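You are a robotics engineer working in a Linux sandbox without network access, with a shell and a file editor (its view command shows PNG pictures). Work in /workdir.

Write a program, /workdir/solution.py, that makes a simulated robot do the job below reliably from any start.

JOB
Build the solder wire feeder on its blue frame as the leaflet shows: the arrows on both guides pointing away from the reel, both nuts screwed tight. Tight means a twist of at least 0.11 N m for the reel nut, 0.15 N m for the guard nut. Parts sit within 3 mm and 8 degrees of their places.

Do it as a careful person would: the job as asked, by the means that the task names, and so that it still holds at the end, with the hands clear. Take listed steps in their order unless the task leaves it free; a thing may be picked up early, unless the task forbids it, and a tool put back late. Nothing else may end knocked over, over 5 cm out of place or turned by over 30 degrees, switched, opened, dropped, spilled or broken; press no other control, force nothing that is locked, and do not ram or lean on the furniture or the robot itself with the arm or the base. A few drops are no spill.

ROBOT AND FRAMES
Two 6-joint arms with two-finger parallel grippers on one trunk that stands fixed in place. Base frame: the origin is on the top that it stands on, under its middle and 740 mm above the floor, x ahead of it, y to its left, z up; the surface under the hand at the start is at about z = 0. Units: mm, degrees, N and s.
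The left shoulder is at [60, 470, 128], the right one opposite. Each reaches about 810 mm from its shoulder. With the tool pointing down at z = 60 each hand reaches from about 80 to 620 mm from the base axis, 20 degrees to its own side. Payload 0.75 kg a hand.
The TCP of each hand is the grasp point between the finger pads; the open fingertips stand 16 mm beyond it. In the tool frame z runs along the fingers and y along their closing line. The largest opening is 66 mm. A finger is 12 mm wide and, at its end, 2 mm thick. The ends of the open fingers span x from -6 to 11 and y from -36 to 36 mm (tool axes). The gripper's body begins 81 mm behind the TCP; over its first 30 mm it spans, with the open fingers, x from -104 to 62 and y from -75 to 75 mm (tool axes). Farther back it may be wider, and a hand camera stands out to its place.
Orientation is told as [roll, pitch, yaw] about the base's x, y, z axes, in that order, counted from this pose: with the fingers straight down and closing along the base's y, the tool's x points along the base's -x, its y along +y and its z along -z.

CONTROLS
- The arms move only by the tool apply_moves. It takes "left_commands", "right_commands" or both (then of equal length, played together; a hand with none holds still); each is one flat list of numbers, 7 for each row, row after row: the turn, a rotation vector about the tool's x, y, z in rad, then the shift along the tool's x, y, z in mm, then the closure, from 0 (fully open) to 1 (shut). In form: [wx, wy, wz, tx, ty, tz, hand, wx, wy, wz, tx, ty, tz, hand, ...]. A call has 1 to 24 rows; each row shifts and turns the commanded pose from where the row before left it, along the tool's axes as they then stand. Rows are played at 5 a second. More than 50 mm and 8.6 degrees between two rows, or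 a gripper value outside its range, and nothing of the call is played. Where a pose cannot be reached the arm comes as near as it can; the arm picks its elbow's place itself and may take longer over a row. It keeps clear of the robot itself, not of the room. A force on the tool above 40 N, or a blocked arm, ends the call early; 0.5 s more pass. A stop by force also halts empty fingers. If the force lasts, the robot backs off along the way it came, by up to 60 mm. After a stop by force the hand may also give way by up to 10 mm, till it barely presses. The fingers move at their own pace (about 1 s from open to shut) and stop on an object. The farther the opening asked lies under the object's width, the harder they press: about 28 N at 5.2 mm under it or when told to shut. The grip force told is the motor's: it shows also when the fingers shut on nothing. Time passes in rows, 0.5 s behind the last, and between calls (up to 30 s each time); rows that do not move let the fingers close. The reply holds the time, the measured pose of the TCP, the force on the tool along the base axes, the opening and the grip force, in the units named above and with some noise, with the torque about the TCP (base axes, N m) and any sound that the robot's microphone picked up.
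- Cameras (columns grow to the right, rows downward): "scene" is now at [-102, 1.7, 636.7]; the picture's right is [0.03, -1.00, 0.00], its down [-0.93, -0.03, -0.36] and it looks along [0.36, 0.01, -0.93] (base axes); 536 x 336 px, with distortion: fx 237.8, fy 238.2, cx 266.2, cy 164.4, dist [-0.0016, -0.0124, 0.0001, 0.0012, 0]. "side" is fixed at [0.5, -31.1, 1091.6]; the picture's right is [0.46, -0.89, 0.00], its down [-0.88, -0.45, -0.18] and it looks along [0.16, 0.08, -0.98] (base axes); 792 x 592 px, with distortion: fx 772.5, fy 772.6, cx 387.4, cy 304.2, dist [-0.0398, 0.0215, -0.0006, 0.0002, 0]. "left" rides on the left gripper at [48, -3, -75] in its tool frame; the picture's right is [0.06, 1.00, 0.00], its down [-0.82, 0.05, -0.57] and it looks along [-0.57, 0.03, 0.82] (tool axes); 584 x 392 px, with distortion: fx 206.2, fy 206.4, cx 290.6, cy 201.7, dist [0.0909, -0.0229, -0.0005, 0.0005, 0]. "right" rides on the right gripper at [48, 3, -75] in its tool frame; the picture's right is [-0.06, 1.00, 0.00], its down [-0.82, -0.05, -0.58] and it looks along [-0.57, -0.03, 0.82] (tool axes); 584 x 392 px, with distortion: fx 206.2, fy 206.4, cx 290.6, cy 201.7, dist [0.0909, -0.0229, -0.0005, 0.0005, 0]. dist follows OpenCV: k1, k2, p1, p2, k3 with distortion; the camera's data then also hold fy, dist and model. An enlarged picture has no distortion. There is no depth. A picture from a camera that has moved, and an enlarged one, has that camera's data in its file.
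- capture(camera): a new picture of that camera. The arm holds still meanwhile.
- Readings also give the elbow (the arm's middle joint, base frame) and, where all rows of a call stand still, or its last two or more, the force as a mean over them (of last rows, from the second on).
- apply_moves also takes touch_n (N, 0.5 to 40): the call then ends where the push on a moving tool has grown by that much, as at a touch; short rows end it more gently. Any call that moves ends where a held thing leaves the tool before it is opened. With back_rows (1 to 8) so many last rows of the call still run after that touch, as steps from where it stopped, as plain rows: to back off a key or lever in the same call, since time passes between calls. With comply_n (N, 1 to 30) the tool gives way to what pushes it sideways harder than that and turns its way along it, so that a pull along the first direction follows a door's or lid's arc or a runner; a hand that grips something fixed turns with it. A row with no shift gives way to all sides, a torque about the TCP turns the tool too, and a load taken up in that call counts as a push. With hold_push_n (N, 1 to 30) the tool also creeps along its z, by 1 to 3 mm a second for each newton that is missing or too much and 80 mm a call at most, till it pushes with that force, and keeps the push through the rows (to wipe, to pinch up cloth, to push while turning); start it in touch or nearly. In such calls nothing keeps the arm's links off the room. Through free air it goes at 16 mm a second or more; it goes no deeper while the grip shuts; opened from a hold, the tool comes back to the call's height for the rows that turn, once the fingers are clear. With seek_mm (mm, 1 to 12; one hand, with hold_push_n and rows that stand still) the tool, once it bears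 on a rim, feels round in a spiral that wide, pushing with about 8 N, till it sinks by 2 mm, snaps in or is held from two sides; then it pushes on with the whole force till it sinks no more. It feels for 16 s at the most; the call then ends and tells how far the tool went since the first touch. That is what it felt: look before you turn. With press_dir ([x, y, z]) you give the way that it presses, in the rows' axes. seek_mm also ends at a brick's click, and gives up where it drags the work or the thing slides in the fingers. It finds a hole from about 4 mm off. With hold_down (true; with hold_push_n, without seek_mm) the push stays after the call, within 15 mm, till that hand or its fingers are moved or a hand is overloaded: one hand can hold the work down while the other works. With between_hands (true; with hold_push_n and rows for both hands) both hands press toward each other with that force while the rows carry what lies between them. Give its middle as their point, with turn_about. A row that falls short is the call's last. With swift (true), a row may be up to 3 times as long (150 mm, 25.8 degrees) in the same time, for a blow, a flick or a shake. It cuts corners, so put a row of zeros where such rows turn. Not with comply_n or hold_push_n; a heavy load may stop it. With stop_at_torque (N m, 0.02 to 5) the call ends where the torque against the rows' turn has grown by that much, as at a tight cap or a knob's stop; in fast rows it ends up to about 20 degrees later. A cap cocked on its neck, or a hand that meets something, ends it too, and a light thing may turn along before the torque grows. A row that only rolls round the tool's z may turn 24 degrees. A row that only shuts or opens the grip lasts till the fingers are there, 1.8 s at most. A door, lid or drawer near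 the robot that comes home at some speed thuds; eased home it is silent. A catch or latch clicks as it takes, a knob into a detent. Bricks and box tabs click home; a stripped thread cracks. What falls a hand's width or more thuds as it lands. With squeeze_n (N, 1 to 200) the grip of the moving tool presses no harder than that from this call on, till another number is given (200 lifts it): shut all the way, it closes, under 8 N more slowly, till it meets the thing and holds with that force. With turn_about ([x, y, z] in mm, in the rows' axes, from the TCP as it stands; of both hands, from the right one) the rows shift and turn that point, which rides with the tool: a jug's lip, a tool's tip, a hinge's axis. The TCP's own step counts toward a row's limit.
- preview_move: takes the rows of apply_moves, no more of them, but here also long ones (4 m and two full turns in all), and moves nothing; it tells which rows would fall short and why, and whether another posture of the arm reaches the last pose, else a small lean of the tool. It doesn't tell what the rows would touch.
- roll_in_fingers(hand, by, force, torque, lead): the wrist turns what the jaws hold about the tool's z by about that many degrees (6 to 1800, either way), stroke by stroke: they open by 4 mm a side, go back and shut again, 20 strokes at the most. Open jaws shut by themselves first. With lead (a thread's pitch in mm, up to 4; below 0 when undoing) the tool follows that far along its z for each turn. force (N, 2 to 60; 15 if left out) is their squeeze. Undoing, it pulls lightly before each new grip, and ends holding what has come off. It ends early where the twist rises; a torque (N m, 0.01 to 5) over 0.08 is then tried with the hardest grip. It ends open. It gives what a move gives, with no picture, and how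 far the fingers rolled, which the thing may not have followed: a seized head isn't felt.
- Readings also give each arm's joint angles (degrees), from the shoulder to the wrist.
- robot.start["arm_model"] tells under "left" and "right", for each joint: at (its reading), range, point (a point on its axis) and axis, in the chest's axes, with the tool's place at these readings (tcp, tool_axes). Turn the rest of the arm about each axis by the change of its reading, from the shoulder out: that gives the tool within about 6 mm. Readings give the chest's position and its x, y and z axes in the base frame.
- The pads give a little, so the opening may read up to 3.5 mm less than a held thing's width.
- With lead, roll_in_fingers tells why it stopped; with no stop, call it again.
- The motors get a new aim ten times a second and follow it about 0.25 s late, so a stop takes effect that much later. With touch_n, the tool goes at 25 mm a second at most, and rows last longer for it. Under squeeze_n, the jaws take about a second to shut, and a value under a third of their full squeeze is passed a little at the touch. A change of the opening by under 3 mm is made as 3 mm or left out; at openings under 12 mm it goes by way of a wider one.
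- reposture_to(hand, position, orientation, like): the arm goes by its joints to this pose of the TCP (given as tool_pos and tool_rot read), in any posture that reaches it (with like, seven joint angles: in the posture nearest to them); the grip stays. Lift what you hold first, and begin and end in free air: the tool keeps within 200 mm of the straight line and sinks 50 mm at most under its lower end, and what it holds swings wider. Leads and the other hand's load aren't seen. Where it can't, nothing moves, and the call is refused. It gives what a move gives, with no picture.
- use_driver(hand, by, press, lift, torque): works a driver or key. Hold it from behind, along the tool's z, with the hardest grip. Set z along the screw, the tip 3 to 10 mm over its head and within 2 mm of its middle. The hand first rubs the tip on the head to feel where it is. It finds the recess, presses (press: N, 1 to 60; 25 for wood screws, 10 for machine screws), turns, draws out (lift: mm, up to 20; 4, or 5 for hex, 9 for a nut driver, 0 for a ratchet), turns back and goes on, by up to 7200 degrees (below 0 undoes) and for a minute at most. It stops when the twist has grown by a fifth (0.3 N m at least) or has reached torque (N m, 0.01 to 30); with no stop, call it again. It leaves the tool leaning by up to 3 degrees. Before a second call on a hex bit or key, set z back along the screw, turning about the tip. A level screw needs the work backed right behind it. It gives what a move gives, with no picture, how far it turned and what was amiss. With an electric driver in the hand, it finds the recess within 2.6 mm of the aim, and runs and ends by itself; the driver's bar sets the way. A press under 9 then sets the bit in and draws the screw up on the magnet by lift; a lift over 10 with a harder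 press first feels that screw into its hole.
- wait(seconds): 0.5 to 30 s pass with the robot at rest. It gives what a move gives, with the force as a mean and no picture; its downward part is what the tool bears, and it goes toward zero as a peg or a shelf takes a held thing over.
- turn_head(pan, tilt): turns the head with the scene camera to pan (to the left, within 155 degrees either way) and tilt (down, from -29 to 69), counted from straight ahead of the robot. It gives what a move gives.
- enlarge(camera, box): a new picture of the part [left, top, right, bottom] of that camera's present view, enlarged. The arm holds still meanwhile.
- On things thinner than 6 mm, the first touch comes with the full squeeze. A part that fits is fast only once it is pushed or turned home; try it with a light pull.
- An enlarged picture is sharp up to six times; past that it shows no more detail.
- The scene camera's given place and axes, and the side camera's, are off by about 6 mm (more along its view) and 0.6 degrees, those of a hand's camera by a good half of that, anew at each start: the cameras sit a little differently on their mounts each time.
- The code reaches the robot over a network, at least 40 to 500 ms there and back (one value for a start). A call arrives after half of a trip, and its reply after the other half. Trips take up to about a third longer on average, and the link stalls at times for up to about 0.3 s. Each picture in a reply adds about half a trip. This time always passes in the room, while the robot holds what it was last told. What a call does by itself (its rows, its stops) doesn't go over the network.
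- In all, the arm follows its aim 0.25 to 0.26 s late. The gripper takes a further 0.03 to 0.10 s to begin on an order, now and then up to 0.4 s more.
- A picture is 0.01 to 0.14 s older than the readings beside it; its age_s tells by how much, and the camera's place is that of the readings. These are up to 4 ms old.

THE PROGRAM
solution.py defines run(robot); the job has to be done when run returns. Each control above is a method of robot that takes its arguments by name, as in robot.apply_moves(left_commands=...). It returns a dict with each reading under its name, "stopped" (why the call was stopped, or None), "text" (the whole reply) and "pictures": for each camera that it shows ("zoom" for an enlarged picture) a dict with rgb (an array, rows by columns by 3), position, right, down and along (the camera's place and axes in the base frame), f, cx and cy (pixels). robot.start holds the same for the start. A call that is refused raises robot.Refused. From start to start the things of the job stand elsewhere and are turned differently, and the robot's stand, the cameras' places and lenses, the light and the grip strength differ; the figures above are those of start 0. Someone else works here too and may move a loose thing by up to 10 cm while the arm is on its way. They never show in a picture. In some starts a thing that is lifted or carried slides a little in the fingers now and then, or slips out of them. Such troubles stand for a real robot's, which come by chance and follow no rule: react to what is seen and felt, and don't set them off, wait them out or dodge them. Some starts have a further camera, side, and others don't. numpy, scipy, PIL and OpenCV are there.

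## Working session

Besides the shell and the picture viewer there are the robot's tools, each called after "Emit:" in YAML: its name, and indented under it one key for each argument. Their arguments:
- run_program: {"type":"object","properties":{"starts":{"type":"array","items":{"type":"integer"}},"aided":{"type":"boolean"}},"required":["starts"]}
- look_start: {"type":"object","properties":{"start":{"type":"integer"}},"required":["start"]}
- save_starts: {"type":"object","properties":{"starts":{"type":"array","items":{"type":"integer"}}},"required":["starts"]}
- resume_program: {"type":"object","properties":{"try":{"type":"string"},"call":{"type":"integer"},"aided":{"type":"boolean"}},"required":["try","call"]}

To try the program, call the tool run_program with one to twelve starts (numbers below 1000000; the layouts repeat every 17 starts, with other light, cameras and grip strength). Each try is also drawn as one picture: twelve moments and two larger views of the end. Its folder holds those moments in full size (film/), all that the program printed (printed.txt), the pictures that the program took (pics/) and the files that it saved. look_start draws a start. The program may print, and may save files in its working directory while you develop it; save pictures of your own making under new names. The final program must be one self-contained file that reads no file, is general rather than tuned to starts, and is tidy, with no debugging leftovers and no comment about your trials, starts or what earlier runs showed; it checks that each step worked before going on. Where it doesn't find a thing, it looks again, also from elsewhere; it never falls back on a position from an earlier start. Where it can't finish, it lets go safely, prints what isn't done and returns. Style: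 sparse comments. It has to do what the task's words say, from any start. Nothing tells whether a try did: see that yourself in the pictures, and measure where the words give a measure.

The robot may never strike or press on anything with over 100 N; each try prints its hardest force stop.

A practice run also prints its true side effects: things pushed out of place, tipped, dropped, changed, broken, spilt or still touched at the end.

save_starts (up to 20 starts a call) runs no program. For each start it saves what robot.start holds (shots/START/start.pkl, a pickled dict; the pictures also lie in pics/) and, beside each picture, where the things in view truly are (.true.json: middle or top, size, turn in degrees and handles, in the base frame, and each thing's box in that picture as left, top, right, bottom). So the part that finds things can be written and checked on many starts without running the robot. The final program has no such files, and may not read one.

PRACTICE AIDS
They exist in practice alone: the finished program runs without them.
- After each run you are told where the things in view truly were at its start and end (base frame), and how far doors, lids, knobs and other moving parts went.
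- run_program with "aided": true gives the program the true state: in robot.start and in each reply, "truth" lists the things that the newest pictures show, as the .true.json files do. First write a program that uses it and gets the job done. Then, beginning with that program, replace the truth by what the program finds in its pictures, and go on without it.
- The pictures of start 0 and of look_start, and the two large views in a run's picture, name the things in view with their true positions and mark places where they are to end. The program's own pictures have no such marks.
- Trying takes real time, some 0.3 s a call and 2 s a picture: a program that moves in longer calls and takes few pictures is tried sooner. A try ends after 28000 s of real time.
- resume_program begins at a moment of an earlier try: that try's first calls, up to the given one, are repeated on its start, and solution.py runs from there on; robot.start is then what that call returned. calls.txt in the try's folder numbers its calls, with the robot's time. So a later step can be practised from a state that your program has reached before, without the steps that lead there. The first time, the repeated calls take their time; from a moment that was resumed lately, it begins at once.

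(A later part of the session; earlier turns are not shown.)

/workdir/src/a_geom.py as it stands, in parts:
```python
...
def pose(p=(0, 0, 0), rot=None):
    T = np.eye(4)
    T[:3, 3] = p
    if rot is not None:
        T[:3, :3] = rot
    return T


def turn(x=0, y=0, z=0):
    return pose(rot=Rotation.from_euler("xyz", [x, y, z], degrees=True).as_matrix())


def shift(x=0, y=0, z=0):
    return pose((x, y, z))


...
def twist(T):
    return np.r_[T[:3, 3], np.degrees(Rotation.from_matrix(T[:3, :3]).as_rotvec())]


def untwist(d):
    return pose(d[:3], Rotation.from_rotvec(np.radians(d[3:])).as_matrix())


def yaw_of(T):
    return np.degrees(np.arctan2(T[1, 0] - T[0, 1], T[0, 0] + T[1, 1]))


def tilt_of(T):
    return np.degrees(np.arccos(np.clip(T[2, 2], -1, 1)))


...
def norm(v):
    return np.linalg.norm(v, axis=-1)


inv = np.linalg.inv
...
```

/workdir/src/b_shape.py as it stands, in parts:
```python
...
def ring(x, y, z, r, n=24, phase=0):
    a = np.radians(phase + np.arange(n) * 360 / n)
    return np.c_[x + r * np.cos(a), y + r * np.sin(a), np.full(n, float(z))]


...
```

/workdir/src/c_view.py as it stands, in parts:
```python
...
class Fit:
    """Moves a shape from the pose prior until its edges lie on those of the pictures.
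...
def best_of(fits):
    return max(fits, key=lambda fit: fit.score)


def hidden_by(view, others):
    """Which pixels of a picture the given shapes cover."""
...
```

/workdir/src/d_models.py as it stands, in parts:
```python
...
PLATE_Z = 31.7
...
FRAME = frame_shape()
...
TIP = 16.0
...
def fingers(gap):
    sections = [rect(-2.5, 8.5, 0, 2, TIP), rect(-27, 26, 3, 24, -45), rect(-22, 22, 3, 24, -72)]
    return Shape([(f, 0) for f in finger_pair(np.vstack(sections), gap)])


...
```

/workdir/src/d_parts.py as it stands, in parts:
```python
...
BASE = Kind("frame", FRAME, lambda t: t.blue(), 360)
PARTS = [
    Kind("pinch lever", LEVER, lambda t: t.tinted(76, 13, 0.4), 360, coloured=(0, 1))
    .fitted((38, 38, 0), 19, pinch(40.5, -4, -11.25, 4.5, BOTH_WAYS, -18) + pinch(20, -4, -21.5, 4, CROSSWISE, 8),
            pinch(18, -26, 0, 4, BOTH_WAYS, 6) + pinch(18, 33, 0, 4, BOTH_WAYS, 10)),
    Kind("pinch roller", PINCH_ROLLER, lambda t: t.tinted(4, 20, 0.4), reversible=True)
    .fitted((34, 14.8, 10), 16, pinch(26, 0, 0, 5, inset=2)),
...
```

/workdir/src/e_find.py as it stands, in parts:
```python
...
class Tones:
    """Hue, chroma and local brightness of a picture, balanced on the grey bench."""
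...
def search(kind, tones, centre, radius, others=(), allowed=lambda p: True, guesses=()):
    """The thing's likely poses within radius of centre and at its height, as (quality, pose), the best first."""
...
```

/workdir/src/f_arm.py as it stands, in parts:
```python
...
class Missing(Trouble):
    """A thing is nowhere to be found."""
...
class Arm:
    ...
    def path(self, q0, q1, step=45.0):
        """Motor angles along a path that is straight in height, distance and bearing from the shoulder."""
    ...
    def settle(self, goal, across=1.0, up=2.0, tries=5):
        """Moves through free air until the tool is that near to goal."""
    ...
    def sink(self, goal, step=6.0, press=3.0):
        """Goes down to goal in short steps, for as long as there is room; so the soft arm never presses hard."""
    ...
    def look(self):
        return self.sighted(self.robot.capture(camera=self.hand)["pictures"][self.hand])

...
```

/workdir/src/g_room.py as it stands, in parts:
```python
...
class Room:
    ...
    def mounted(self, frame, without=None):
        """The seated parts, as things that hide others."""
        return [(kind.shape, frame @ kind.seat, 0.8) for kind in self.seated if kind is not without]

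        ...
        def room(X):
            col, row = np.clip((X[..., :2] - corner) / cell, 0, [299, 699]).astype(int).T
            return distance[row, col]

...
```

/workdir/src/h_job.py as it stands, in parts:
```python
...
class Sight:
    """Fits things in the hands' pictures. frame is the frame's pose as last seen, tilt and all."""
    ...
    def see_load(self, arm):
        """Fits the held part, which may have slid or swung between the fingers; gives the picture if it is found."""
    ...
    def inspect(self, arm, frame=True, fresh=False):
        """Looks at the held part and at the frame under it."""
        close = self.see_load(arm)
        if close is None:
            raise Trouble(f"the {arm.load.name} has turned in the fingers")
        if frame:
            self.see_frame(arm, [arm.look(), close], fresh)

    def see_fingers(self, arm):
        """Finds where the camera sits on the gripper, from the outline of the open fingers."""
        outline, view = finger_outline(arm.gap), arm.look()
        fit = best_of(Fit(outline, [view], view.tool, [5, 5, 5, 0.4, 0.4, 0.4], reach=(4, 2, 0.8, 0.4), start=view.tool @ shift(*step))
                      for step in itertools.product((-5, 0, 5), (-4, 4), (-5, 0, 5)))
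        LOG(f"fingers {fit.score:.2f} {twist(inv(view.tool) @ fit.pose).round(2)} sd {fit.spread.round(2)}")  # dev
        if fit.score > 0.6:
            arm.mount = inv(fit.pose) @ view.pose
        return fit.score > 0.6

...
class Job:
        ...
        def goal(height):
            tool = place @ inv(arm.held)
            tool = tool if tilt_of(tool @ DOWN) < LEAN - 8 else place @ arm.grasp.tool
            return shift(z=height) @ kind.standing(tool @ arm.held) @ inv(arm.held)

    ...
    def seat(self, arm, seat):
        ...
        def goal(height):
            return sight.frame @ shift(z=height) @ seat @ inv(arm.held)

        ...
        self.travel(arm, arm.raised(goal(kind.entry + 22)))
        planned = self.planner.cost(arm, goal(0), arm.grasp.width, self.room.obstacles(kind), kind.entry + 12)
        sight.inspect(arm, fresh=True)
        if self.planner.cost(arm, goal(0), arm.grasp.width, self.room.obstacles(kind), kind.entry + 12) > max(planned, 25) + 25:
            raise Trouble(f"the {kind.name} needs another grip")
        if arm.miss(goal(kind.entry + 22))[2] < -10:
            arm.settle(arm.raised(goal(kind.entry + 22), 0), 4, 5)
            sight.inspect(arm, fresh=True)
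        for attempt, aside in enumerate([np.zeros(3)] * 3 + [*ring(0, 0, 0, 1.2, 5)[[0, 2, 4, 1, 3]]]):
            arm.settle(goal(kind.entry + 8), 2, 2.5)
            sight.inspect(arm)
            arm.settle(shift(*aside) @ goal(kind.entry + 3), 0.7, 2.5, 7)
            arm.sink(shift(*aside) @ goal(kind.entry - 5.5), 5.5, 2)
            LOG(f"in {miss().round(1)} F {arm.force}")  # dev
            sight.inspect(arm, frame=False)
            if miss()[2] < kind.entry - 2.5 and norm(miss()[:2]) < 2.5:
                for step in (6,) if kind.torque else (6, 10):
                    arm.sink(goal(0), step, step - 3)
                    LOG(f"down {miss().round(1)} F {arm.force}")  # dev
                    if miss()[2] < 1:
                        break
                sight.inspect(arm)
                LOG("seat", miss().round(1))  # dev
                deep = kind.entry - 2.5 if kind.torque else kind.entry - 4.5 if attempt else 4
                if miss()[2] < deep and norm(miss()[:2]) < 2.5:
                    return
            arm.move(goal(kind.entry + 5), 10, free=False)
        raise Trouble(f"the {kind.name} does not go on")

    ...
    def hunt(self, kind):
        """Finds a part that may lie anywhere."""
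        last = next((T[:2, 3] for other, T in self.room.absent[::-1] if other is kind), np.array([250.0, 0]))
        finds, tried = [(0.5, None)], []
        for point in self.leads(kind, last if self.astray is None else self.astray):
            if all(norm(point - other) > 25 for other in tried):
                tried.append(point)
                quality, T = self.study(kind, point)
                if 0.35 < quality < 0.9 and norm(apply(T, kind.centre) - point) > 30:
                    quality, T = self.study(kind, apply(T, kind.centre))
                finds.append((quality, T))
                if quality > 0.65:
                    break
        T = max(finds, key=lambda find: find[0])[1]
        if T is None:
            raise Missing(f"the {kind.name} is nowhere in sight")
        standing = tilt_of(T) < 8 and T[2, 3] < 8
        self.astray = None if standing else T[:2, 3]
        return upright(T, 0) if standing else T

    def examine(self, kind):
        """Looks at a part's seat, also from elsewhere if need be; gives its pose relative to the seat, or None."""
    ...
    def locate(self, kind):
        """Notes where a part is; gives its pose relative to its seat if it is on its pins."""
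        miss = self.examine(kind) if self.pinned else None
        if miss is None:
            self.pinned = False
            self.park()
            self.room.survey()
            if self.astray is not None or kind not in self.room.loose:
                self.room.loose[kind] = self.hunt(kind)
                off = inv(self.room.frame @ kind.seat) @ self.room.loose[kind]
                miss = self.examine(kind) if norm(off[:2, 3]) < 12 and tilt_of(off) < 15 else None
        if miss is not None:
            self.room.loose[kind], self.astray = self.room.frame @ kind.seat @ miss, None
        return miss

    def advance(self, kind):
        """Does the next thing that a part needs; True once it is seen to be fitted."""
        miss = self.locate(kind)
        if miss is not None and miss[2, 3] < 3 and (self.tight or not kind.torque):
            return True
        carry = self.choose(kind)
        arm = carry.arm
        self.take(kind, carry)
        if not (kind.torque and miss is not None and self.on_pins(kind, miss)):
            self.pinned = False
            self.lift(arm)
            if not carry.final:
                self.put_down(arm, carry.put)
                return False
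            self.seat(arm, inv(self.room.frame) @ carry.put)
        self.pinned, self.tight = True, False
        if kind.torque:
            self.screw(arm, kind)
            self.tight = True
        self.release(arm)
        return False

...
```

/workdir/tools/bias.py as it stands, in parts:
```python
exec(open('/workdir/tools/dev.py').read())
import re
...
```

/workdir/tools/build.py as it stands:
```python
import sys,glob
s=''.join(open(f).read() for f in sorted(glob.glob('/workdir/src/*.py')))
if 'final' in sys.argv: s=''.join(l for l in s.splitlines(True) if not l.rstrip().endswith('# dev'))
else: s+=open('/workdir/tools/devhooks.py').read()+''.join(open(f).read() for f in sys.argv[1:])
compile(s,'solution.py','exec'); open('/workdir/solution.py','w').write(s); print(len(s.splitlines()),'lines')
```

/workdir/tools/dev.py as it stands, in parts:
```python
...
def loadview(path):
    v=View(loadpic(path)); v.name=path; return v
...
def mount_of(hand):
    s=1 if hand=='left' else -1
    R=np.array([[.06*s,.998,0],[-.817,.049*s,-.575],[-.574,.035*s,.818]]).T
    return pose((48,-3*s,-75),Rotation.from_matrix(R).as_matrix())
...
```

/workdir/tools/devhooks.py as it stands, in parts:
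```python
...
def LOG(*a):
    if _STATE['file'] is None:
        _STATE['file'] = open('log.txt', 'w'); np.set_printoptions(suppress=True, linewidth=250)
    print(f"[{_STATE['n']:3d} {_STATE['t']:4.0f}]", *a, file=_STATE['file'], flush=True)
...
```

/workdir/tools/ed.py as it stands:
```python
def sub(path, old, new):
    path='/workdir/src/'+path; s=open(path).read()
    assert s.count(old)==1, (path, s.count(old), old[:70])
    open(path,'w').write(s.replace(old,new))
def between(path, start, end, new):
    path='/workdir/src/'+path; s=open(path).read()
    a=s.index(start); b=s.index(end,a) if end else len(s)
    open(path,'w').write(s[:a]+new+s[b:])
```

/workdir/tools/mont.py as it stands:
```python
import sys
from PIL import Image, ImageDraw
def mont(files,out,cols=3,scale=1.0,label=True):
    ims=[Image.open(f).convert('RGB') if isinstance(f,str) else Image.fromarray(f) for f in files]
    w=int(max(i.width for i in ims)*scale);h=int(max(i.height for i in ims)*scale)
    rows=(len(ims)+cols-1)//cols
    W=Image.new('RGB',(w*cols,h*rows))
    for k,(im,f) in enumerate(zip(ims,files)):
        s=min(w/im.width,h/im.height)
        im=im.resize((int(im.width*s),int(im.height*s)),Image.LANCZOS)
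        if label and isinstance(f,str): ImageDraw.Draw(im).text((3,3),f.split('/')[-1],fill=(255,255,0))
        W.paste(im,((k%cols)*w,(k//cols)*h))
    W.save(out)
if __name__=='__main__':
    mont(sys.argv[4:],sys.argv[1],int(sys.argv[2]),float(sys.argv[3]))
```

```bash
cd /workdir; cat > /tmp/e1.py <<'E'
import sys; sys.path.insert(0,'/workdir/tools')
from ed import sub
f='/workdir/src/h_job.py'
sub(f,'''    def see_fingers(self, arm):
''','''    def hangs(self, arm, before):
        """Whether the frame has come up with the held part since that was at before."""
        view, part = arm.look(), arm.tool @ arm.held
        hand = [view.fingers, (arm.load.shape, view.tool @ arm.held, 0.8)]
        rise, lever = (part - before)[:3, 3], (before - self.frame)[:3, 3] * [1, 1, 0]
        tip = np.degrees(rise[2] * np.cross(lever, [0, 0, 1]) / (2.3 * lever @ lever))
        lifted = shift(*part[:3, 3]) @ untwist([0, 0, 0, *tip]) @ shift(*-before[:3, 3]) @ self.frame
        still, along = (Fit(FRAME, [view], T, [3, 3, 1, tilt, tilt, 2], T @ arm.load.seat, hand + self.room.mounted(T), (6, 3, 1.2, 0.5))
                        for T, tilt in ((self.frame, 0.3), (lifted, 2)))
        LOG(f"hangs rise {rise.round(1)} still {still.score:.2f} {twist(inv(self.frame) @ still.pose).round(1)} along {along.score:.2f} {twist(inv(lifted) @ along.pose).round(1)} up {(along.pose @ arm.load.seat - self.frame @ arm.load.seat)[2, 3]:.1f}")  # dev
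        return along.score > still.score + 0.05 and ((along.pose - self.frame) @ arm.load.seat)[2, 3] > 0.5 * rise[2] > 1

    def see_fingers(self, arm):
''')
sub(f,'''        for attempt, aside in enumerate([np.zeros(3)] * 3 + [*ring(0, 0, 0, 1.2, 5)[[0, 2, 4, 1, 3]]]):
            arm.settle(goal(kind.entry + 8), 2, 2.5)
            sight.inspect(arm)
''','''        near, pressed = 5 if kind.torque else 2.5, None
        for attempt, aside in enumerate([np.zeros(3)] * 3 + [*ring(0, 0, 0, 1.2, 5)[[0, 2, 4, 1, 3]]]):
            arm.settle(goal(kind.entry + 8), 2, 2.5)
            if attempt and kind.torque and sight.see_load(arm) and sight.hangs(arm, pressed):
                arm.sink(pressed @ inv(arm.held))
                sight.inspect(arm)
                LOG("caught", miss().round(1))  # dev
                return
            sight.inspect(arm)
''')
sub(f,'''            if miss()[2] < kind.entry - 2.5 and norm(miss()[:2]) < 2.5:
''','''            if miss()[2] < kind.entry - 2.5 and norm(miss()[:2]) < near:
''')
sub(f,'''                if miss()[2] < deep and norm(miss()[:2]) < 2.5:
                    return
''','''                if miss()[2] < deep and norm(miss()[:2]) < near:
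                    return
            pressed = arm.tool @ arm.held
''')
sub(f,'''        """Finds a part that may lie anywhere."""
''','''        """The pose of a part that may lie anywhere; None if it is not found."""
''')
sub(f,'''        if T is None:
            raise Missing(f"the {kind.name} is nowhere in sight")
        standing''','''        if T is None:
            return None
        standing''')
sub(f,'''                self.room.loose[kind] = self.hunt(kind)
                off = inv(self.room.frame @ kind.seat) @ self.room.loose[kind]
                miss = self.examine(kind) if norm(off[:2, 3]) < 12 and tilt_of(off) < 15 else None
''','''                found = self.hunt(kind)
                off = np.eye(4) if found is None else inv(self.room.frame @ kind.seat) @ found
                miss = self.examine(kind) if norm(off[:2, 3]) < 12 and tilt_of(off) < 15 else None
                if found is None and miss is None:
                    raise Missing(f"the {kind.name} is nowhere in sight")
                self.room.loose[kind] = found
''')
E
python3 /tmp/e1.py; diff src_bak8/h_job.py src/h_job.py | head -90; cat tools/devhooks.py; cat src/a_geom.py | sed -n 1,65p
```

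```text
_STATE = dict(n=0, t=0.0, pic=0, file=None)
def LOG(*a):
    if _STATE['file'] is None:
        _STATE['file'] = open('log.txt', 'w'); np.set_printoptions(suppress=True, linewidth=250)
    print(f"[{_STATE['n']:3d} {_STATE['t']:4.0f}]", *a, file=_STATE['file'], flush=True)
def SHOW(tag, views, items, arm=None, kind=None):
    import pickle
    _STATE['pic'] += 1
    out = []
    for view in views:
        im = view.rgb.astype(np.uint8).copy()
        for shape, T, others in items:
            t = Trace(shape, T, view, others, spacing=5.0)
            for (u, v), s in zip(t.uv, t.solid):
                cv2.circle(im, (int(u * 16), int(v * 16)), 10, (0, 255, 0) if s >= 0 else (255, 0, 255), -1, cv2.LINE_AA, 4)
        out.append(im)
    out = [cv2.resize(o, out[0].shape[1::-1]) for o in out]
    cv2.imwrite(f"v{_STATE['n']:03d}_{tag}.jpg", np.hstack(out)[..., ::-1])
    with open('fits.pkl', 'ab') as f:
        pickle.dump(dict(n=_STATE['n'], tag=tag, poses=[v.pose for v in views], f=[v.f[0] for v in views], tool=getattr(views[0], 'tool', None), T=[i[1] for i in items], gap=arm and arm.gap, hand=arm and arm.hand, kind=kind and kind.name), f)
class TAP:
    def __init__(s, robot): s._r = robot; s.start = robot.start; s.Refused = robot.Refused
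    def __getattr__(s, name):
        def call(**k):
            _STATE['n'] += 1
            if _STATE['n'] > _STATE.get('cap', 1700): raise s.Refused('out of practice time')
            r = getattr(s._r, name)(**k); _STATE['t'] = r.get('time_s', _STATE['t'])
            if 'left_finger_gap' in r: _STATE['gap'] = (r['left_finger_gap'], r['right_finger_gap'])
            return r
        return call
"""Builds the solder wire feeder with two arms, guided by the head and hand cameras."""
import collections
import functools
import itertools

import cv2
import numpy as np
from scipy.optimize import least_squares
from scipy.spatial import ConvexHull
from scipy.spatial.transform import Rotation


# ---------------------------------------------------------------- poses (4 x 4, mm and degrees)

def pose(p=(0, 0, 0), rot=None):
    T = np.eye(4)
    T[:3, 3] = p
    if rot is not None:
        T[:3, :3] = rot
    return T


def turn(x=0, y=0, z=0):
    return pose(rot=Rotation.from_euler("xyz", [x, y, z], degrees=True).as_matrix())


def shift(x=0, y=0, z=0):
    return pose((x, y, z))


def apply(T, X):
    return np.asarray(X, float) @ T[:3, :3].T + T[:3, 3]


def twist(T):
    return np.r_[T[:3, 3], np.degrees(Rotation.from_matrix(T[:3, :3]).as_rotvec())]


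def untwist(d):
    return pose(d[:3], Rotation.from_rotvec(np.radians(d[3:])).as_matrix())


def yaw_of(T):
    return np.degrees(np.arctan2(T[1, 0] - T[0, 1], T[0, 0] + T[1, 1]))


def tilt_of(T):
    return np.degrees(np.arccos(np.clip(T[2, 2], -1, 1)))


def upright(T, z):
    return shift(*T[:2, 3], z) @ turn(z=yaw_of(T))


def wrap(a, period=360):
    return (a + period / 2) % period - period / 2


def norm(v):
    return np.linalg.norm(v, axis=-1)


inv = np.linalg.inv
DOWN = pose(rot=np.diag([-1.0, 1.0, -1.0]))
Traceback (most recent call last):
  File "/tmp/e1.py", line 4, in <module>
    sub(f,'''    def see_fingers(self, arm):
    ~~~^^^^^^^^^^^^^^^^^^^^^^^^^^^^^^^^^^^^^
  File "/workdir/tools/ed.py", line 2, in sub
    path='/workdir/src/'+path; s=open(path).read()
                                 ~~~~^^^^^^
FileNotFoundError: [Errno 2] No such file or directory: '/workdir/src//workdir/src/h_job.py'
```

```bash
cd /workdir; cat > /tmp/k4.py <<'E'
exec(open('/workdir/tools/dev.py').read())
d='/workdir/runs/037_start102/pics/'
kind=PARTS[-1]
M=mount_of('left')
class RR(Room):
    def __init__(s): s.seated=list(PARTS[:-1])
room=RR(); sight=Sight(room)
def nut(z,held):
    vz=loadview(d+f'{z}_zoom.png'); tool=vz.pose@inv(M); fing=(fingers(32),tool,1.5)
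    pivot=tool@shift(2,0,TIP-3)
    f=best_of([Fit(kind.shape,[vz],pivot@shift(x,0,zz)@turn(y=sw)@inv(pivot)@tool@held,[3,2,3,1.5,6,.01],pivot,[fing],(2,1,.4)) for x in (-2,0,2) for zz in (-2,0,2) for sw in (-10,0,10)])
    return tool,inv(tool)@f.pose
class A:
    load=kind
    def __init__(s,l,held):
        v=loadview(d+f'{l}_left.png'); v.tool=s.tool=v.pose@inv(M); v.fingers=(fingers(32),v.tool,1.5); s.v=v; s.held=held
    def look(s): return s.v
tool,held=nut(762,inv(kind.grasps[0].tool)); a=A(763,held)
cov=[a.v.fingers,(kind.shape,tool@held,.8)]
T=search(BASE,Tones(a.v,hidden_by(a.v,cov)),np.r_[tool[:2,3],PLATE_Z],190,cov)[0][1]
for reach in ((4,2),(2,1,.5),(2,1,.5)): T=Fit(FRAME,[a.v],T,[5,5,3,3,3,3],others=cov+room.mounted(T),reach=reach).pose
sight.frame=T
t2,h2=nut(771,held); before=t2@h2
print('negative',sight.hangs(a,before))
for dz in (3,6,9): print('negative',dz,sight.hangs(a,shift(z=-dz)@tool@held))
for z,l in ((777,778),(789,790)):
    t3,h3=nut(z,h2); print('positive',sight.hangs(A(l,h3),before))
E
python3 /tmp/k4.py
```

```text
Traceback (most recent call last):
  File "/tmp/k4.py", line 24, in <module>
    print('negative',sight.hangs(a,before))
                     ^^^^^^^^^^^
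AttributeError: 'Sight' object has no attribute 'hangs'
```

```bash
cd /workdir; sed -i "s#^f='/workdir/src/h_job.py'#f='h_job.py'#" /tmp/e1.py; python3 /tmp/e1.py; diff src_bak8/h_job.py src/h_job.py | wc -l; python3 /tmp/k4.py
```

```text
49
hangs rise [ 0.1  2.6 11.5] still 0.24 [ 0.2 -0.1  0.3  0.1 -0.  -0. ] along 0.06 [-0.2  2.2  6.   0.2 -4.6  0.9] up 2.7
negative False
hangs rise [-0.   0.1  2.9] still 0.24 [ 0.2 -0.1  0.3  0.1 -0.  -0. ] along 0.26 [-1.  -1.6 -0.6  0.1  0.5 -0.4] up 0.4
negative 3 False
hangs rise [-0.   0.1  5.9] still 0.24 [ 0.2 -0.1  0.3  0.1 -0.  -0. ] along 0.28 [-2.3 -2.6 -1.7 -0.7  1.6 -0.6] up 0.9
negative 6 False
hangs rise [-0.   0.1  8.9] still 0.24 [ 0.2 -0.1  0.3  0.1 -0.  -0. ] along 0.27 [-1.8 -4.3 -0.5 -1.2  0.8 -1.3] up 1.4
negative 9 False
hangs rise [-2.6  1.7 13.7] still 0.10 [ 0.8  0.6 -0.1 -0.   0.   0.6] along 0.22 [-0.2  0.1  0.8  0.5 -0.8 -0.9] up 2.8
positive False
hangs rise [-1.8 15.   9.4] still 0.07 [-0.9  0.8  0.1  0.  -0.   0.2] along 0.22 [-1.  -0.9 -0.1  0.5 -0.   0.4] up 1.4
positive False
```

```bash
cd /workdir; python3 - <<'E'
s=open('/tmp/k4.py').read()
s=s.replace("T=search(BASE,Tones(a.v,hidden_by(a.v,cov)),np.r_[tool[:2,3],PLATE_Z],190,cov)[0][1]","T=shift(165.3,24.9,28.7)@turn(z=-93.7)")
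s=s.replace("for reach in ((4,2),(2,1,.5),(2,1,.5))","for reach in ((8,4),(4,2),(2,1,.5),(2,1,.5))")
s=s.replace("sight.frame=T","sight.frame=T; print(T[:3,3],tilt_of(T),yaw_of(T))")
open('/tmp/k4.py','w').write(s)
E
python3 /tmp/k4.py
```

```text
[165.88  24.4   28.69] 1.9858614446167446 -93.62428070497118
hangs rise [ 0.1  2.6 11.5] still 0.67 [ 0.  0.  0. -0.  0. -0.] along 0.42 [-4.  -4.8 -4.7  8.2 -1.5 -0.6] up 7.7
negative False
hangs rise [-0.   0.1  2.9] still 0.67 [ 0.  0.  0. -0.  0. -0.] along 0.67 [ 1.2 -0.5 -1.6  0.2 -0.9 -0. ] up 0.4
negative 3 False
hangs rise [-0.   0.1  5.9] still 0.67 [ 0.  0.  0. -0.  0. -0.] along 0.69 [ 3.  -0.9 -3.2 -0.1 -1.1 -0.2] up 1.3
negative 6 False
hangs rise [-0.   0.1  8.9] still 0.67 [ 0.  0.  0. -0.  0. -0.] along 0.65 [ 4.  -2.4 -4.5  2.5 -1.6 -0.4] up 3.2
negative 9 False
hangs rise [-2.6  1.7 13.7] still 0.46 [-3.  -0.7 -2.2 -0.1  0.7  0.4] along 0.60 [ 1.4 -2.2 -8.6  6.   3.2 -1.7] up 10.4
positive True
hangs rise [-1.8 15.   9.4] still 0.42 [-1.8 -1.3 -4.7  0.1  0.7  2.1] along 0.64 [ 1.3 -1.9 -8.7  5.1  3.3  0.5] up 5.9
positive True
```

```bash
cd /workdir; cat > /tmp/e2.py <<'E'
import re
p='/workdir/src/h_job.py'; s=open(p).read()
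a=s.index('    def hangs(self'); b=s.index('    def see_fingers(self')
s=s[:a]+'''    def hangs(self, arm, before):
        """Whether the frame has come up with the held part since that was at before."""
        view, seat, rise = arm.look(), arm.load.seat, (arm.tool @ arm.held - before)[:3, 3]
        hand = [view.fingers, (arm.load.shape, view.tool @ arm.held, 0.8)]

        def fit(T, tilt):
            return Fit(FRAME, [view], T, [3, 3, 1, tilt, tilt, 2], T @ seat, hand + self.room.mounted(T), (6, 3, 1.2, 0.5))

        still = fit(self.frame, 0.3)
        along = best_of(fit(shift(*rise) @ self.frame @ seat @ untwist([0, 0, 0, *tip]) @ inv(seat), 2)
                        for angle in (4, 8) for tip in ring(0, 0, 0, angle, 6))
        LOG(f"hangs rise {rise.round(1)} still {still.score:.2f} {twist(inv(self.frame) @ still.pose).round(1)} along {along.score:.2f} {twist(inv(self.frame) @ along.pose).round(1)} up {((along.pose - self.frame) @ seat)[2, 3]:.1f}")  # dev
        return along.score > still.score + 0.05 and ((along.pose - self.frame) @ seat)[2, 3] > 0.5 * rise[2] > 1

'''+s[b:]
open(p,'w').write(s)
E
python3 /tmp/e2.py; time python3 /tmp/k4.py; sed -n '/^def ring/,/^$/p' src/b_shape.py
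```

```text
[165.88  24.4   28.69] 1.9858614446167446 -93.62428070497118
hangs rise [ 0.1  2.6 11.5] still 0.67 [ 0.  0.  0. -0.  0. -0.] along 0.64 [ 0.6 -2.3  1.1  5.6  1.4 -0.9] up 4.6
negative False
hangs rise [-0.   0.1  2.9] still 0.67 [ 0.  0.  0. -0.  0. -0.] along 0.72 [ 0.2 -0.4  0.2  0.8  0.2 -0.2] up 0.7
negative 3 False
hangs rise [-0.   0.1  5.9] still 0.67 [ 0.  0.  0. -0.  0. -0.] along 0.71 [ 0.2 -0.8  0.4  1.9  0.4 -0.3] up 1.5
negative 6 False
hangs rise [-0.   0.1  8.9] still 0.67 [ 0.  0.  0. -0.  0. -0.] along 0.69 [ 0.3 -1.4  0.6  3.2  0.8 -0.5] up 2.6
negative 9 False
hangs rise [-2.6  1.7 13.7] still 0.46 [-3.  -0.7 -2.2 -0.1  0.7  0.4] along 0.77 [-4.5  1.   9.   5.1  3.4 -0.3] up 14.5
positive True
hangs rise [-1.8 15.   9.4] still 0.42 [-1.8 -1.3 -4.7  0.1  0.7  2.1] along 0.77 [-15.5   1.1   6.9   3.2   2.8   1.8] up 10.8
positive True
def ring(x, y, z, r, n=24, phase=0):
    a = np.radians(phase + np.arange(n) * 360 / n)
    return np.c_[x + r * np.cos(a), y + r * np.sin(a), np.full(n, float(z))]

real	0m5.332s
user	0m5.448s
sys	0m0.049s
```

```bash
cd /workdir; sed -i 's/return along.score > still.score + 0.05 and/return along.score > still.score + 0.12 and/' src/h_job.py; python3 tools/build.py; python3 - <<'E'
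p='/workdir/solution.py'; s=open(p).read()
old="            arm.settle(shift(*aside) @ goal(kind.entry + 3), 0.7, 2.5, 7)\n"
assert s.count(old)==1
s=s.replace(old,"            if kind.torque:\n                near = 0 if attempt == 1 else 5\n                aside = (arm.tool[:3, :3] @ [0, 4.0, 0]) * [1, 1, 0] if attempt == 0 else aside\n"+old)
open(p,'w').write(s); compile(s,p,'exec')
E
```

```text
1987 lines
```

Emit:
run_program:
  starts: [102,53,61]

```text
start 102: the program ran to its end; ended at 1361 s after 922 calls; force stops 0; side effects: none; picture: runs/038_start102/film.png
truly, at the start (base frame, mm): feeder frame middle [161.0, 27.0, 46.0], turned -93.0 degrees; cork brake disc middle [319.0, 338.0, 6.0], turned 90.0 degrees; wire reel middle [107.0, 189.0, 18.0], turned 138.0 degrees; pinch lever middle [212.0, 419.0, 13.0], turned 114.0 degrees; drive roller middle [306.0, 23.0, 8.0], turned -45.0 degrees; pinch roller middle [98.0, -141.0, 8.0], turned 74.0 degrees; inlet guide middle [8.0, 132.0, 14.0], turned 153.0 degrees; outlet guide middle [219.0, -160.0, 14.0], turned -83.0 degrees; roller guard middle [307.0, -246.0, 7.0], turned -171.0 degrees; reel nut middle [187.0, 242.0, 10.0], turned 171.0 degrees; guard nut middle [42.0, -161.0, 10.0], turned -105.0 degrees; leaflet middle [473.0, 64.0, 133.0], turned -89.0 degrees; terminal block middle [519.0, -298.0, 13.0], turned -95.0 degrees; corner bracket middle [468.0, 504.0, 22.0], turned -92.0 degrees
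truly, at the end (base frame, mm): feeder frame middle [163.0, 34.0, 46.0], turned -92.0 degrees; cork brake disc middle [186.0, 99.0, 38.0], turned -153.0 degrees; wire reel middle [187.0, 99.0, 61.0], turned -152.0 degrees; pinch lever middle [192.0, -4.0, 45.0], turned -92.0 degrees; drive roller middle [150.0, 1.0, 50.0], turned -32.0 degrees; pinch roller middle [177.0, 0.0, 50.0], turned 18.0 degrees; inlet guide middle [165.0, 39.0, 46.0], turned -92.0 degrees; outlet guide middle [162.0, -45.0, 46.0], turned -92.0 degrees; roller guard middle [150.0, -4.0, 69.0], turned -92.0 degrees; reel nut middle [187.0, 100.0, 89.0], turned -135.0 degrees; guard nut middle [117.0, 2.0, 85.0], turned -143.0 degrees; corner bracket middle [468.0, 504.0, 22.0], turned -92.0 degrees; corner bracket middle [467.0, 558.0, 22.0], turned -89.0 degrees; spare bracket bin middle [490.0, 560.0, 35.0], turned -88.0 degrees; corner bracket middle [467.0, 610.0, 22.0], turned -93.0 degrees; corner bracket middle [513.0, 510.0, 22.0], turned -85.0 degrees
Trying again: the pinch lever is not where it was
Trying again: the reel nut is not where it was
The feeder is built.

start 53: the program ran to its end; ended at 1331 s after 935 calls; force stops 0; side effects: none; picture: runs/038_start53/film.png
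truly, at the start (base frame, mm): feeder frame middle [246.0, 39.0, 46.0], turned 3.0 degrees; cork brake disc middle [211.0, 292.0, 6.0], turned -97.0 degrees; wire reel middle [162.0, 162.0, 18.0], turned -127.0 degrees; pinch lever middle [202.0, 444.0, 13.0], turned 118.0 degrees; drive roller middle [219.0, -186.0, 8.0], turned -143.0 degrees; pinch roller middle [125.0, -58.0, 8.0], turned 104.0 degrees; inlet guide middle [69.0, -257.0, 14.0], turned -42.0 degrees; outlet guide middle [296.0, 276.0, 14.0], turned -27.0 degrees; roller guard middle [325.0, -99.0, 7.0], turned -66.0 degrees; reel nut middle [358.0, 252.0, 10.0], turned 75.0 degrees; guard nut middle [40.0, -196.0, 10.0], turned 24.0 degrees; corner bracket middle [518.0, 504.0, 22.0], turned -92.0 degrees; corner bracket middle [517.0, 558.0, 22.0], turned -89.0 degrees; spare bracket bin middle [540.0, 560.0, 35.0], turned -88.0 degrees; corner bracket middle [563.0, 510.0, 22.0], turned -85.0 degrees; corner bracket middle [517.0, 610.0, 22.0], turned -93.0 degrees
truly, at the end (base frame, mm): feeder frame middle [245.0, 37.0, 46.0], turned 1.0 degrees; cork brake disc middle [179.0, 58.0, 38.0], turned 144.0 degrees; wire reel middle [178.0, 58.0, 61.0], turned 156.0 degrees; pinch lever middle [282.0, 68.0, 45.0], turned 1.0 degrees; drive roller middle [279.0, 27.0, 50.0], turned -118.0 degrees; pinch roller middle [278.0, 53.0, 50.0], turned 120.0 degrees; inlet guide middle [240.0, 39.0, 46.0], turned 2.0 degrees; outlet guide middle [324.0, 41.0, 46.0], turned 1.0 degrees; roller guard middle [284.0, 26.0, 69.0], turned 1.0 degrees; reel nut middle [179.0, 58.0, 89.0], turned -177.0 degrees; guard nut middle [280.0, -7.0, 85.0], turned -74.0 degrees; corner bracket middle [518.0,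 504.0, 22.0], turned -92.0 degrees; corner bracket middle [517.0, 558.0, 22.0], turned -89.0 degrees; corner bracket middle [517.0, 610.0, 22.0], turned -93.0 degrees; spare bracket bin middle [540.0, 560.0, 35.0], turned -88.0 degrees
Trying again: the pinch lever is not where it was
Trying again: the roller guard has slid in the fingers
Trying again: the roller guard slipped out of the fingers
The feeder is built.

start 61: the program ran to its end; ended at 999 s after 857 calls; force stops 0; side effects: none; picture: runs/038_start61/film.png
truly, at the start (base frame, mm): feeder frame middle [193.0, 83.0, 46.0], turned 166.0 degrees; cork brake disc middle [378.0, 88.0, 6.0], turned 17.0 degrees; wire reel middle [388.0, 279.0, 18.0], turned 125.0 degrees; pinch lever middle [206.0, 428.0, 13.0], turned 102.0 degrees; drive roller middle [374.0, 192.0, 8.0], turned 4.0 degrees; pinch roller middle [328.0, -86.0, 8.0], turned 175.0 degrees; inlet guide middle [262.0, -92.0, 14.0], turned -75.0 degrees; outlet guide middle [197.0, -43.0, 14.0], turned -127.0 degrees; roller guard middle [324.0, -228.0, 7.0], turned -137.0 degrees; reel nut middle [224.0, 243.0, 10.0], turned -100.0 degrees; guard nut middle [404.0, 1.0, 10.0], turned -153.0 degrees; leaflet middle [565.0, 135.0, 133.0], turned -86.0 degrees
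truly, at the end (base frame, mm): feeder frame middle [194.0, 90.0, 46.0], turned 167.0 degrees; cork brake disc middle [253.0, 53.0, 38.0], turned 3.0 degrees; wire reel middle [253.0, 53.0, 61.0], turned 157.0 degrees; pinch lever middle [150.0, 69.0, 45.0], turned 166.0 degrees; drive roller middle [164.0, 108.0, 50.0], turned -14.0 degrees; pinch roller middle [157.0, 83.0, 50.0], turned -123.0 degrees; inlet guide middle [198.0, 87.0, 46.0], turned 166.0 degrees; outlet guide middle [116.0, 106.0, 46.0], turned 166.0 degrees; roller guard middle [160.0, 110.0, 69.0], turned 167.0 degrees; reel nut middle [253.0, 53.0, 89.0], turned -67.0 degrees; guard nut middle [172.0, 141.0, 85.0], turned -93.0 degrees; corner bracket middle [568.0, 505.0, 22.0], turned -92.0 degrees
The feeder is built.
```

```bash
cd /workdir; for s in 102 53 61; do echo == $s; awk '/===== guard nut/{p=1} /===== cork/{p=0} /===== reel nut/{p=1} p' runs/038_start$s/log.txt | grep -E "=====|\] in \[|\] down \[|\] seat \[|TROUBLE|hangs|caught|\] nut |tighten|extra|STOP|check" | cut -c1-210; done
```

```text
== 102
[460  687] ===== guard nut
[500  739] in [ 0.6  2.2  9.2 -0.6 -0.2  0. ] F [1.7 0.8 3.7]
[504  744] down [ 0.6  0.2  4.5 -0.3 -0.1  0.2] F [-0.7 -1.2  9.8]
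[506  744] seat [ 0.8  0.3  4.8 -0.1  0.8  0.3]
[514  759] nut [  -0.6   -1.2    5.    -1.6    0.9 -110.4]
[522  775] nut [  -0.3   -1.2    4.2   -1.4    1.1 -110.7]
[531  793] nut [  -0.4   -0.8    3.9   -1.     1.5 -110.3]
[538  808] nut [  -0.9   -0.7    3.5   -1.9    2.4 -110.4]
[545  824] nut [  -0.7   -0.9    2.5   -2.1    2.  -110.2]
[552  838] nut [  -0.7   -0.8    2.    -1.9    2.9 -109.9]
[560  853] nut [  -0.2   -0.8    1.5   -1.4    3.  -109.4]
[567  868] nut [  -0.1   -1.     0.6   -1.6    3.1 -109.4]
[576  884] nut [   0.2   -1.2   -0.3   -1.6    3.  -109.3]
[581  893] STOP stopped in row 11 (right hand): the torque grew by the amount asked; the commanded pose is now the measured one [  -0.5   -0.     1.5    0.6   -0.1 -106.9]
[585  898] nut [  -0.5   -1.4   -0.5   -1.6    2.8 -109.4]
[591  907] STOP stopped in row 4 (right hand): the torque grew by the amount asked; the commanded pose is now the measured one [ -0.9  -2.2  -7.4   0.6  -0.6 -43.9]
[591  907] tighten 0.07 -73 -69 Tz -0.26 F [-0.3  2.1  1.2] gap 24.5
[592  910] extra -46 Tz 0.36 F [ 0.5 -2.8 -3. ] gap 24.9
[597  914] check guard nut 0.62 [ 0.1 -0.3 -0.1  2.  -0.1  0. ] sd [0.14 0.13 0.19 0.45 0.48 0.01] arrow 0.00
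[716 1056] ===== reel nut
[759 1106] in [-1.5  3.4 12.  -0.3  0.4  0.2] F [-2.3  1.5 13.2]
[764 1109] hangs rise [ 2.6 -0.2  7. ] still 0.67 [ 1.1  0.2  0.5 -0.3  0.2 -0.3] along 0.71 [ 1.  -0.4  0.6  1.3  0.6 -0.5] up 1.7
[770 1117] in [-0.7 -2.3  7.8 -0.7  0.4  0.1] F [ 2.4 -2.7  3.7]
[778 1125] hangs rise [-2.1  2.4 11.8] still 0.68 [-5.4  1.8  0.1 -0.2  0.3  0.4] along 0.57 [-5.7 -1.7  3.1 10.   1.   0.2] up 7.1
[789 1139] in [-1.7 -2.  17.6 -0.7  0.7  0.1] F [ 2.1  2.1 20.4]
[797 1147] hangs rise [-3.1  1.4  0.6] still 0.64 [ 0.7 -0.5 -0.  -0.1  0.2 -0.2] along 0.69 [ 0.6 -0.6 -0.1  0.3  0.3 -0.2] up 0.4
[809 1163] in [ 0.4 -3.4  9.3 -0.   0.3  0.1] F [ 2.1  2.3 15.2]
[812 1168] down [ 0.3 -3.4  8.  -0.5  0.5  0.2] F [ 1.4  6.7 21.2]
[814 1168] seat [ 1.1 -3.9  9.7 -0.2 -1.6  0.1]
[818 1175] STOP stopped in row 11 (left hand): the torque grew by the amount asked; the commanded pose is now the measured one [   4.9   -3.9   -1.2   -0.4   -0.  -157.5]
[826 1184] TROUBLE the reel nut is not where it was
[828 1184] check reel nut 0.64 [ 0.6 -0.4  7.4 -0.4  0.1 -0. ] sd [0.17 0.13 0.11 0.32 0.37 0.01] arrow 0.00
[831 1192] check reel nut 0.71 [ 0.1 -0.4  6.1  0.2 -0.4 -0. ] sd [0.33 0.34 0.2  0.76 0.77 0.01] arrow 0.00
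[834 1198] check reel nut 0.67 [ 0.9 -1.5  5.4 -3.4 -1.3  0. ] sd [0.11 0.13 0.17 0.33 0.31 0.01] arrow 0.00
[853 1228] nut [ -0.7  -1.1   6.1  -1.5   2.4 178.9]
[861 1244] nut [ -1.2  -0.9   5.   -0.8   1.6 177.8]
[870 1262] nut [ -0.9  -0.9   4.4  -0.8   1.2 178. ]
[878 1279] nut [ -1.2  -0.9   2.7  -0.4   0.7 177.3]
[885 1296] nut [ -1.1  -0.7   1.9  -0.3   0.6 177.3]
[892 1312] nut [ -1.2  -0.8   0.7  -0.3   0.6 177.3]
[899 1328] nut [ -0.9  -1.   -0.4  -0.8   0.7 177.1]
[903 1334] STOP stopped in row 4 (left hand): the torque grew by the amount asked; the commanded pose is now the measured one [ 3.3  3.9 -4.5 -0.1  1.5 75.3]
[909 1340] nut [ -1.9  -1.3   0.   -1.6   0.3 177.3]
[914 1348] STOP stopped in row 3 (left hand): the torque grew by the amount asked; the commanded pose is now the measured one [ -0.8  -0.2  -7.5   0.2   0.2 -45. ]
[914 1348] tighten 0.07 -157 -153 Tz -0.13 F [-0.5  1.5  0.1] gap 32.6
[915 1351] extra -130 Tz 0.51 F [ 0.1 -0.6  0.2] gap 31.9
[920 1355] check reel nut 0.64 [-0.1  0.7 -0.4 -0.3  1.4 -0. ] sd [0.14 0.1  0.15 0.36 0.44 0.01] arrow 0.00
== 53
[500  694] ===== guard nut
[545  746] in [-0.2  5.1 11.3  0.7  0.1  0.1] F [ 1.2  1.8 12.3]
[553  751] hangs rise [-2.5 -4.3 10.7] still 0.64 [ 0.2 -0.1 -0.   0.   0.  -0. ] along 0.50 [-2.   1.3  3.8 -4.8 -1.  -1. ] up 8.0
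[563  763] in [ 0.6  0.4  6.5  0.1 -0.1 -0.1] F [0.5 0.4 2.2]
[568  766] hangs rise [-0.8 -0.1 11.1] still 0.64 [-0.5 -0.4  0.   0.   0.  -0.4] along 0.58 [-0.6  2.6  3.1 -8.3 -0.6 -0.7] up 9.4
[574  774] in [ 1.  -0.4  5.8 -0.1 -0.1 -0.1] F [-3.  -7.5 -0.5]
[577  777] down [ 1.  -0.4  5.7  0.2  0.5 -0.3] F [ 0.5 -1.1 13. ]
[579  777] seat [ 0.3 -0.3  5.6  0.4  0.6 -0.2]
[587  788] nut [   0.1   -0.3    5.5    2.1    0.4 -145.7]
[597  806] nut [   0.2   -0.4    4.7    2.     0.5 -146. ]
[605  825] nut [  -0.4   -1.2    3.5    1.5    0.4 -146.1]
[614  843] nut [  -0.1   -1.     2.7    1.1    0.5 -146. ]
[621  860] nut [  -0.    -0.9    2.1    0.9    0.3 -146.2]
[630  880] nut [  -0.8   -1.7    0.8    0.2    0.5 -146.7]
[637  897] nut [  -0.5   -1.8   -0.2    0.     0.6 -146.3]
[640  908] STOP stopped in row 22 (right hand): the torque grew by the amount asked; the commanded pose is now the measured one [ -1.3  -0.2   3.6   0.3  -0.5 -37.9]
[646  916] nut [  -0.4   -1.6   -0.7    0.1    0.9 -146.9]
[651  927] STOP stopped in row 10 (right hand): the torque grew by the amount asked; the commanded pose is now the measured one [  2.7  -1.3  -5.8   0.6   0.4 -31.7]
[651  927] tighten 0.07 -150 -133 Tz -0.07 F [ 0.7 -0.8  0.3] gap 24.2
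[652  930] extra -110 Tz 0.52 F [2.1 0.4 0.7] gap 24.2
[657  934] check guard nut 0.61 [-1.2 -1.1  3.   2.6 -2.6  0. ] sd [0.17 0.14 0.18 0.43 0.53 0.01] arrow 0.00
[661  943] check guard nut 0.61 [ 0.8 -1.3 -0.6  1.5 -0.6 -0. ] sd [0.1  0.11 0.28 0.41 0.4  0.01] arrow 0.00
[778 1080] ===== reel nut
[829 1141] in [ 0.4  3.8 11.7  0.1  0.   0.1] F [-1.9  0.9 13.1]
[834 1144] hangs rise [1.3 4.6 7.9] still 0.66 [ 0.1  0.1 -0.3 -0.  -0.   0.1] along 0.68 [ 0.6 -1.4  1.4  4.   0.7 -0.4] up 3.6
[841 1152] in [-0.9  0.3  7.8  0.2 -0.   0.1] F [0.8 0.4 7. ]
[846 1155] hangs rise [ 1.9  0.4 13. ] still 0.64 [-0.3 -0.3 -0.3  0.  -0.  -0.1] along 0.62 [ 0.4 -3.3  4.9  9.4  0.9 -0.6] up 9.0
[857 1169] in [-0.8 -0.4  8.3  0.1  0.2  0.1] F [ 2.   1.  10.1]
[860 1172] down [-0.6 -0.4  7.8  0.5  0.3 -0.2] F [ 0.3  0.7 13.9]
[862 1172] seat [-0.5 -0.1  7.9  0.1 -0.6 -0.1]
[870 1184] nut [ 1.7  0.7  7.6  0.5 -0.9 74.6]
[877 1201] nut [ 1.2  0.2  6.6 -0.1  1.8 74.5]
[885 1221] nut [ 1.2  0.2  5.7  0.2  2.  77. ]
[892 1239] nut [ 0.9  0.6  4.5  0.5  1.9 77.6]
[900 1259] nut [ 1.2  0.8  3.2  0.9  1.3 77.1]
[908 1279] nut [ 1.1  1.2  1.9  1.1  0.6 76.3]
[915 1295] nut [ 1.1  0.9  0.8  1.1  0.6 76. ]
[918 1305] STOP stopped in row 22 (left hand): the torque grew by the amount asked; the commanded pose is now the measured one [  0.9  -0.9   0.6   0.3  -0.2 -41.5]
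[922 1311] nut [ 1.2  1.1  0.3  0.5  0.6 75.9]
[927 1318] STOP stopped in row 4 (left hand): the torque grew by the amount asked; the commanded pose is now the measured one [  0.5  -1.5  -1.    0.3   0.2 -44.5]
[927 1318] tighten 0.07 -153 -149 Tz -0.21 F [0.1 0.6 0.3] gap 32.2
[928 1321] extra -126 Tz 0.37 F [-2.2  0.9 -0.3] gap 32.2
[933 1324] check reel nut 0.63 [ 0.3  0.4 -0.9  0.4  0.1  0. ] sd [0.1  0.14 0.16 0.43 0.36 0.01] arrow 0.00
== 61
[441  489] ===== guard nut
[486  533] in [ 0.4  3.2 11.2 -0.5  0.2  0.1] F [-1.1  3.8 16.5]
[491  535] hangs rise [ 1.5 -3.8  8.5] still 0.70 [-0.1 -0.2 -0.1  0.  -0.  -0. ] along 0.65 [-1.1  0.9  2.8 -4.5  0.1  0.1] up 6.2
[497  541] in [-0.5 -0.4  6.3 -0.1  0.2  0.2] F [ 1.   2.5 11.4]
[503  544] hangs rise [ 0.6  1.6 13.3] still 0.71 [ 0.8 -3.  -0.  -0.  -0.  -0.4] along 0.59 [-0.7 -0.9  4.6 -7.7  0.2 -0.3] up 10.2
[510  551] in [-0.6 -0.2  6.8  0.1  0.2 -0.1] F [ 0.3 -1.9  4.1]
[513  553] down [-0.6 -0.2  6.5 -0.1 -0.  -0.3] F [-2.   5.4 18.4]
[515  553] seat [-0.3 -0.4  6.8  0.3  0.  -0.3]
[523  569] nut [  1.4   0.2   5.6   1.4  -1.5 -80.6]
[531  583] nut [  1.1   0.1   4.7   1.6  -1.4 -80. ]
[538  597] nut [  1.2   0.3   3.9   1.1  -1.2 -79.9]
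[545  614] nut [  1.   -0.    3.1   0.6  -1.6 -79.4]
[553  630] nut [  0.8  -0.3   2.4   0.3  -1.5 -81.2]
[562  646] nut [  0.8  -0.2   1.5  -0.1  -1.3 -82. ]
[570  660] nut [  0.9  -0.4   0.7  -0.1  -0.6 -81.9]
[573  666] STOP stopped in row 7 (left hand): the torque grew by the amount asked; the commanded pose is now the measured one [ -2.5   1.4   0.1  -0.2  -0.2 130.4]
[577  670] nut [  0.4  -0.9   0.5   0.3  -0.8 -81.1]
[583  682] STOP stopped in row 20 (left hand): the torque grew by the amount asked; the commanded pose is now the measured one [  1.8  -2.4  -5.1   0.9   0.7 -10.3]
[583  682] tighten 0.07 -155 -116 Tz -0.14 F [ 0.3 -0.9 -0.7] gap 24.2
[584  685] extra -93 Tz 0.18 F [-3.1  0.7  1.5] gap 24.6
[589  688] check guard nut 0.62 [ 0.4  0.4  0.5 -0.6 -0.3  0. ] sd [0.14 0.12 0.19 0.45 0.45 0.01] arrow 0.00
[707  791] ===== reel nut
[746  824] in [ 0.5  3.8 11.  -0.2 -0.8 -0.2] F [ 0.9 -0.3 12.2]
[752  827] hangs rise [-3.1 -2.1  8.8] still 0.65 [-0.   0.1 -0.   0.2 -0.  -0. ] along 0.65 [ 0.9 -0.9  0.5  2.3  1.  -0.6] up 2.4
[759  834] in [ 0.1 -1.6  7.2 -0.  -0.2  0. ] F [-0.9  0.9  5.3]
[764  837] hangs rise [-0.2  1.1 11.9] still 0.63 [-0.4 -1.7  0.3  0.1 -0.   0.9] along 0.57 [ 0.1 -4.1  1.9  6.2  1.3  0.2] up 5.3
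[771  844] in [-0.1 -1.7  7.1 -0.1 -0.  -0.2] F [ 1.4 -5.9  3.3]
[774  848] down [ 0.4 -1.8  6.3 -0.  -0.7 -0.5] F [-0.8  1.1 13.1]
[776  848] seat [ 0.5 -1.3  6.7  0.3 -1.1 -0.5]
[784  861] nut [  3.1   0.1   6.5   4.2  -4.5 -71.1]
[792  876] nut [  0.2   0.1   5.6   3.6  -4.8 -69. ]
[803  896] nut [  0.   -1.3   4.9   2.3  -4.5 -69.4]
[811  915] nut [ -0.4  -1.2   3.8   1.4  -3.4 -70.6]
[818  931] nut [ -0.3  -1.7   2.3   0.9  -3.5 -70.9]
[825  948] nut [ -0.5  -1.7   1.4   0.6  -3.5 -70.6]
[833  965] nut [ -0.6  -2.6   0.   -0.2  -2.9 -71.6]
[836  972] STOP stopped in row 11 (left hand): the torque grew by the amount asked; the commanded pose is now the measured one [  0.2  -0.5   5.5  -0.1  -0.2 175.5]
[844  980] nut [ -0.2   0.7  -0.5  -0.1  -2.  -71.5]
[849  988] STOP stopped in row 10 (left hand): the torque grew by the amount asked; the commanded pose is now the measured one [ -1.2  -2.7  -6.4   0.8   0.6 -33.4]
[849  988] tighten 0.07 -158 -143 Tz -0.21 F [-0.3  0.1 -0.2] gap 33.1
[850  990] extra -121 Tz 0.47 F [-1.5 -0.5  1.2] gap 32.8
[855  994] check reel nut 0.54 [ 0.4 -0.9 -0.5 -0.5 -1.  -0. ] sd [0.12 0.15 0.17 0.44 0.44 0.01] arrow 0.00
```

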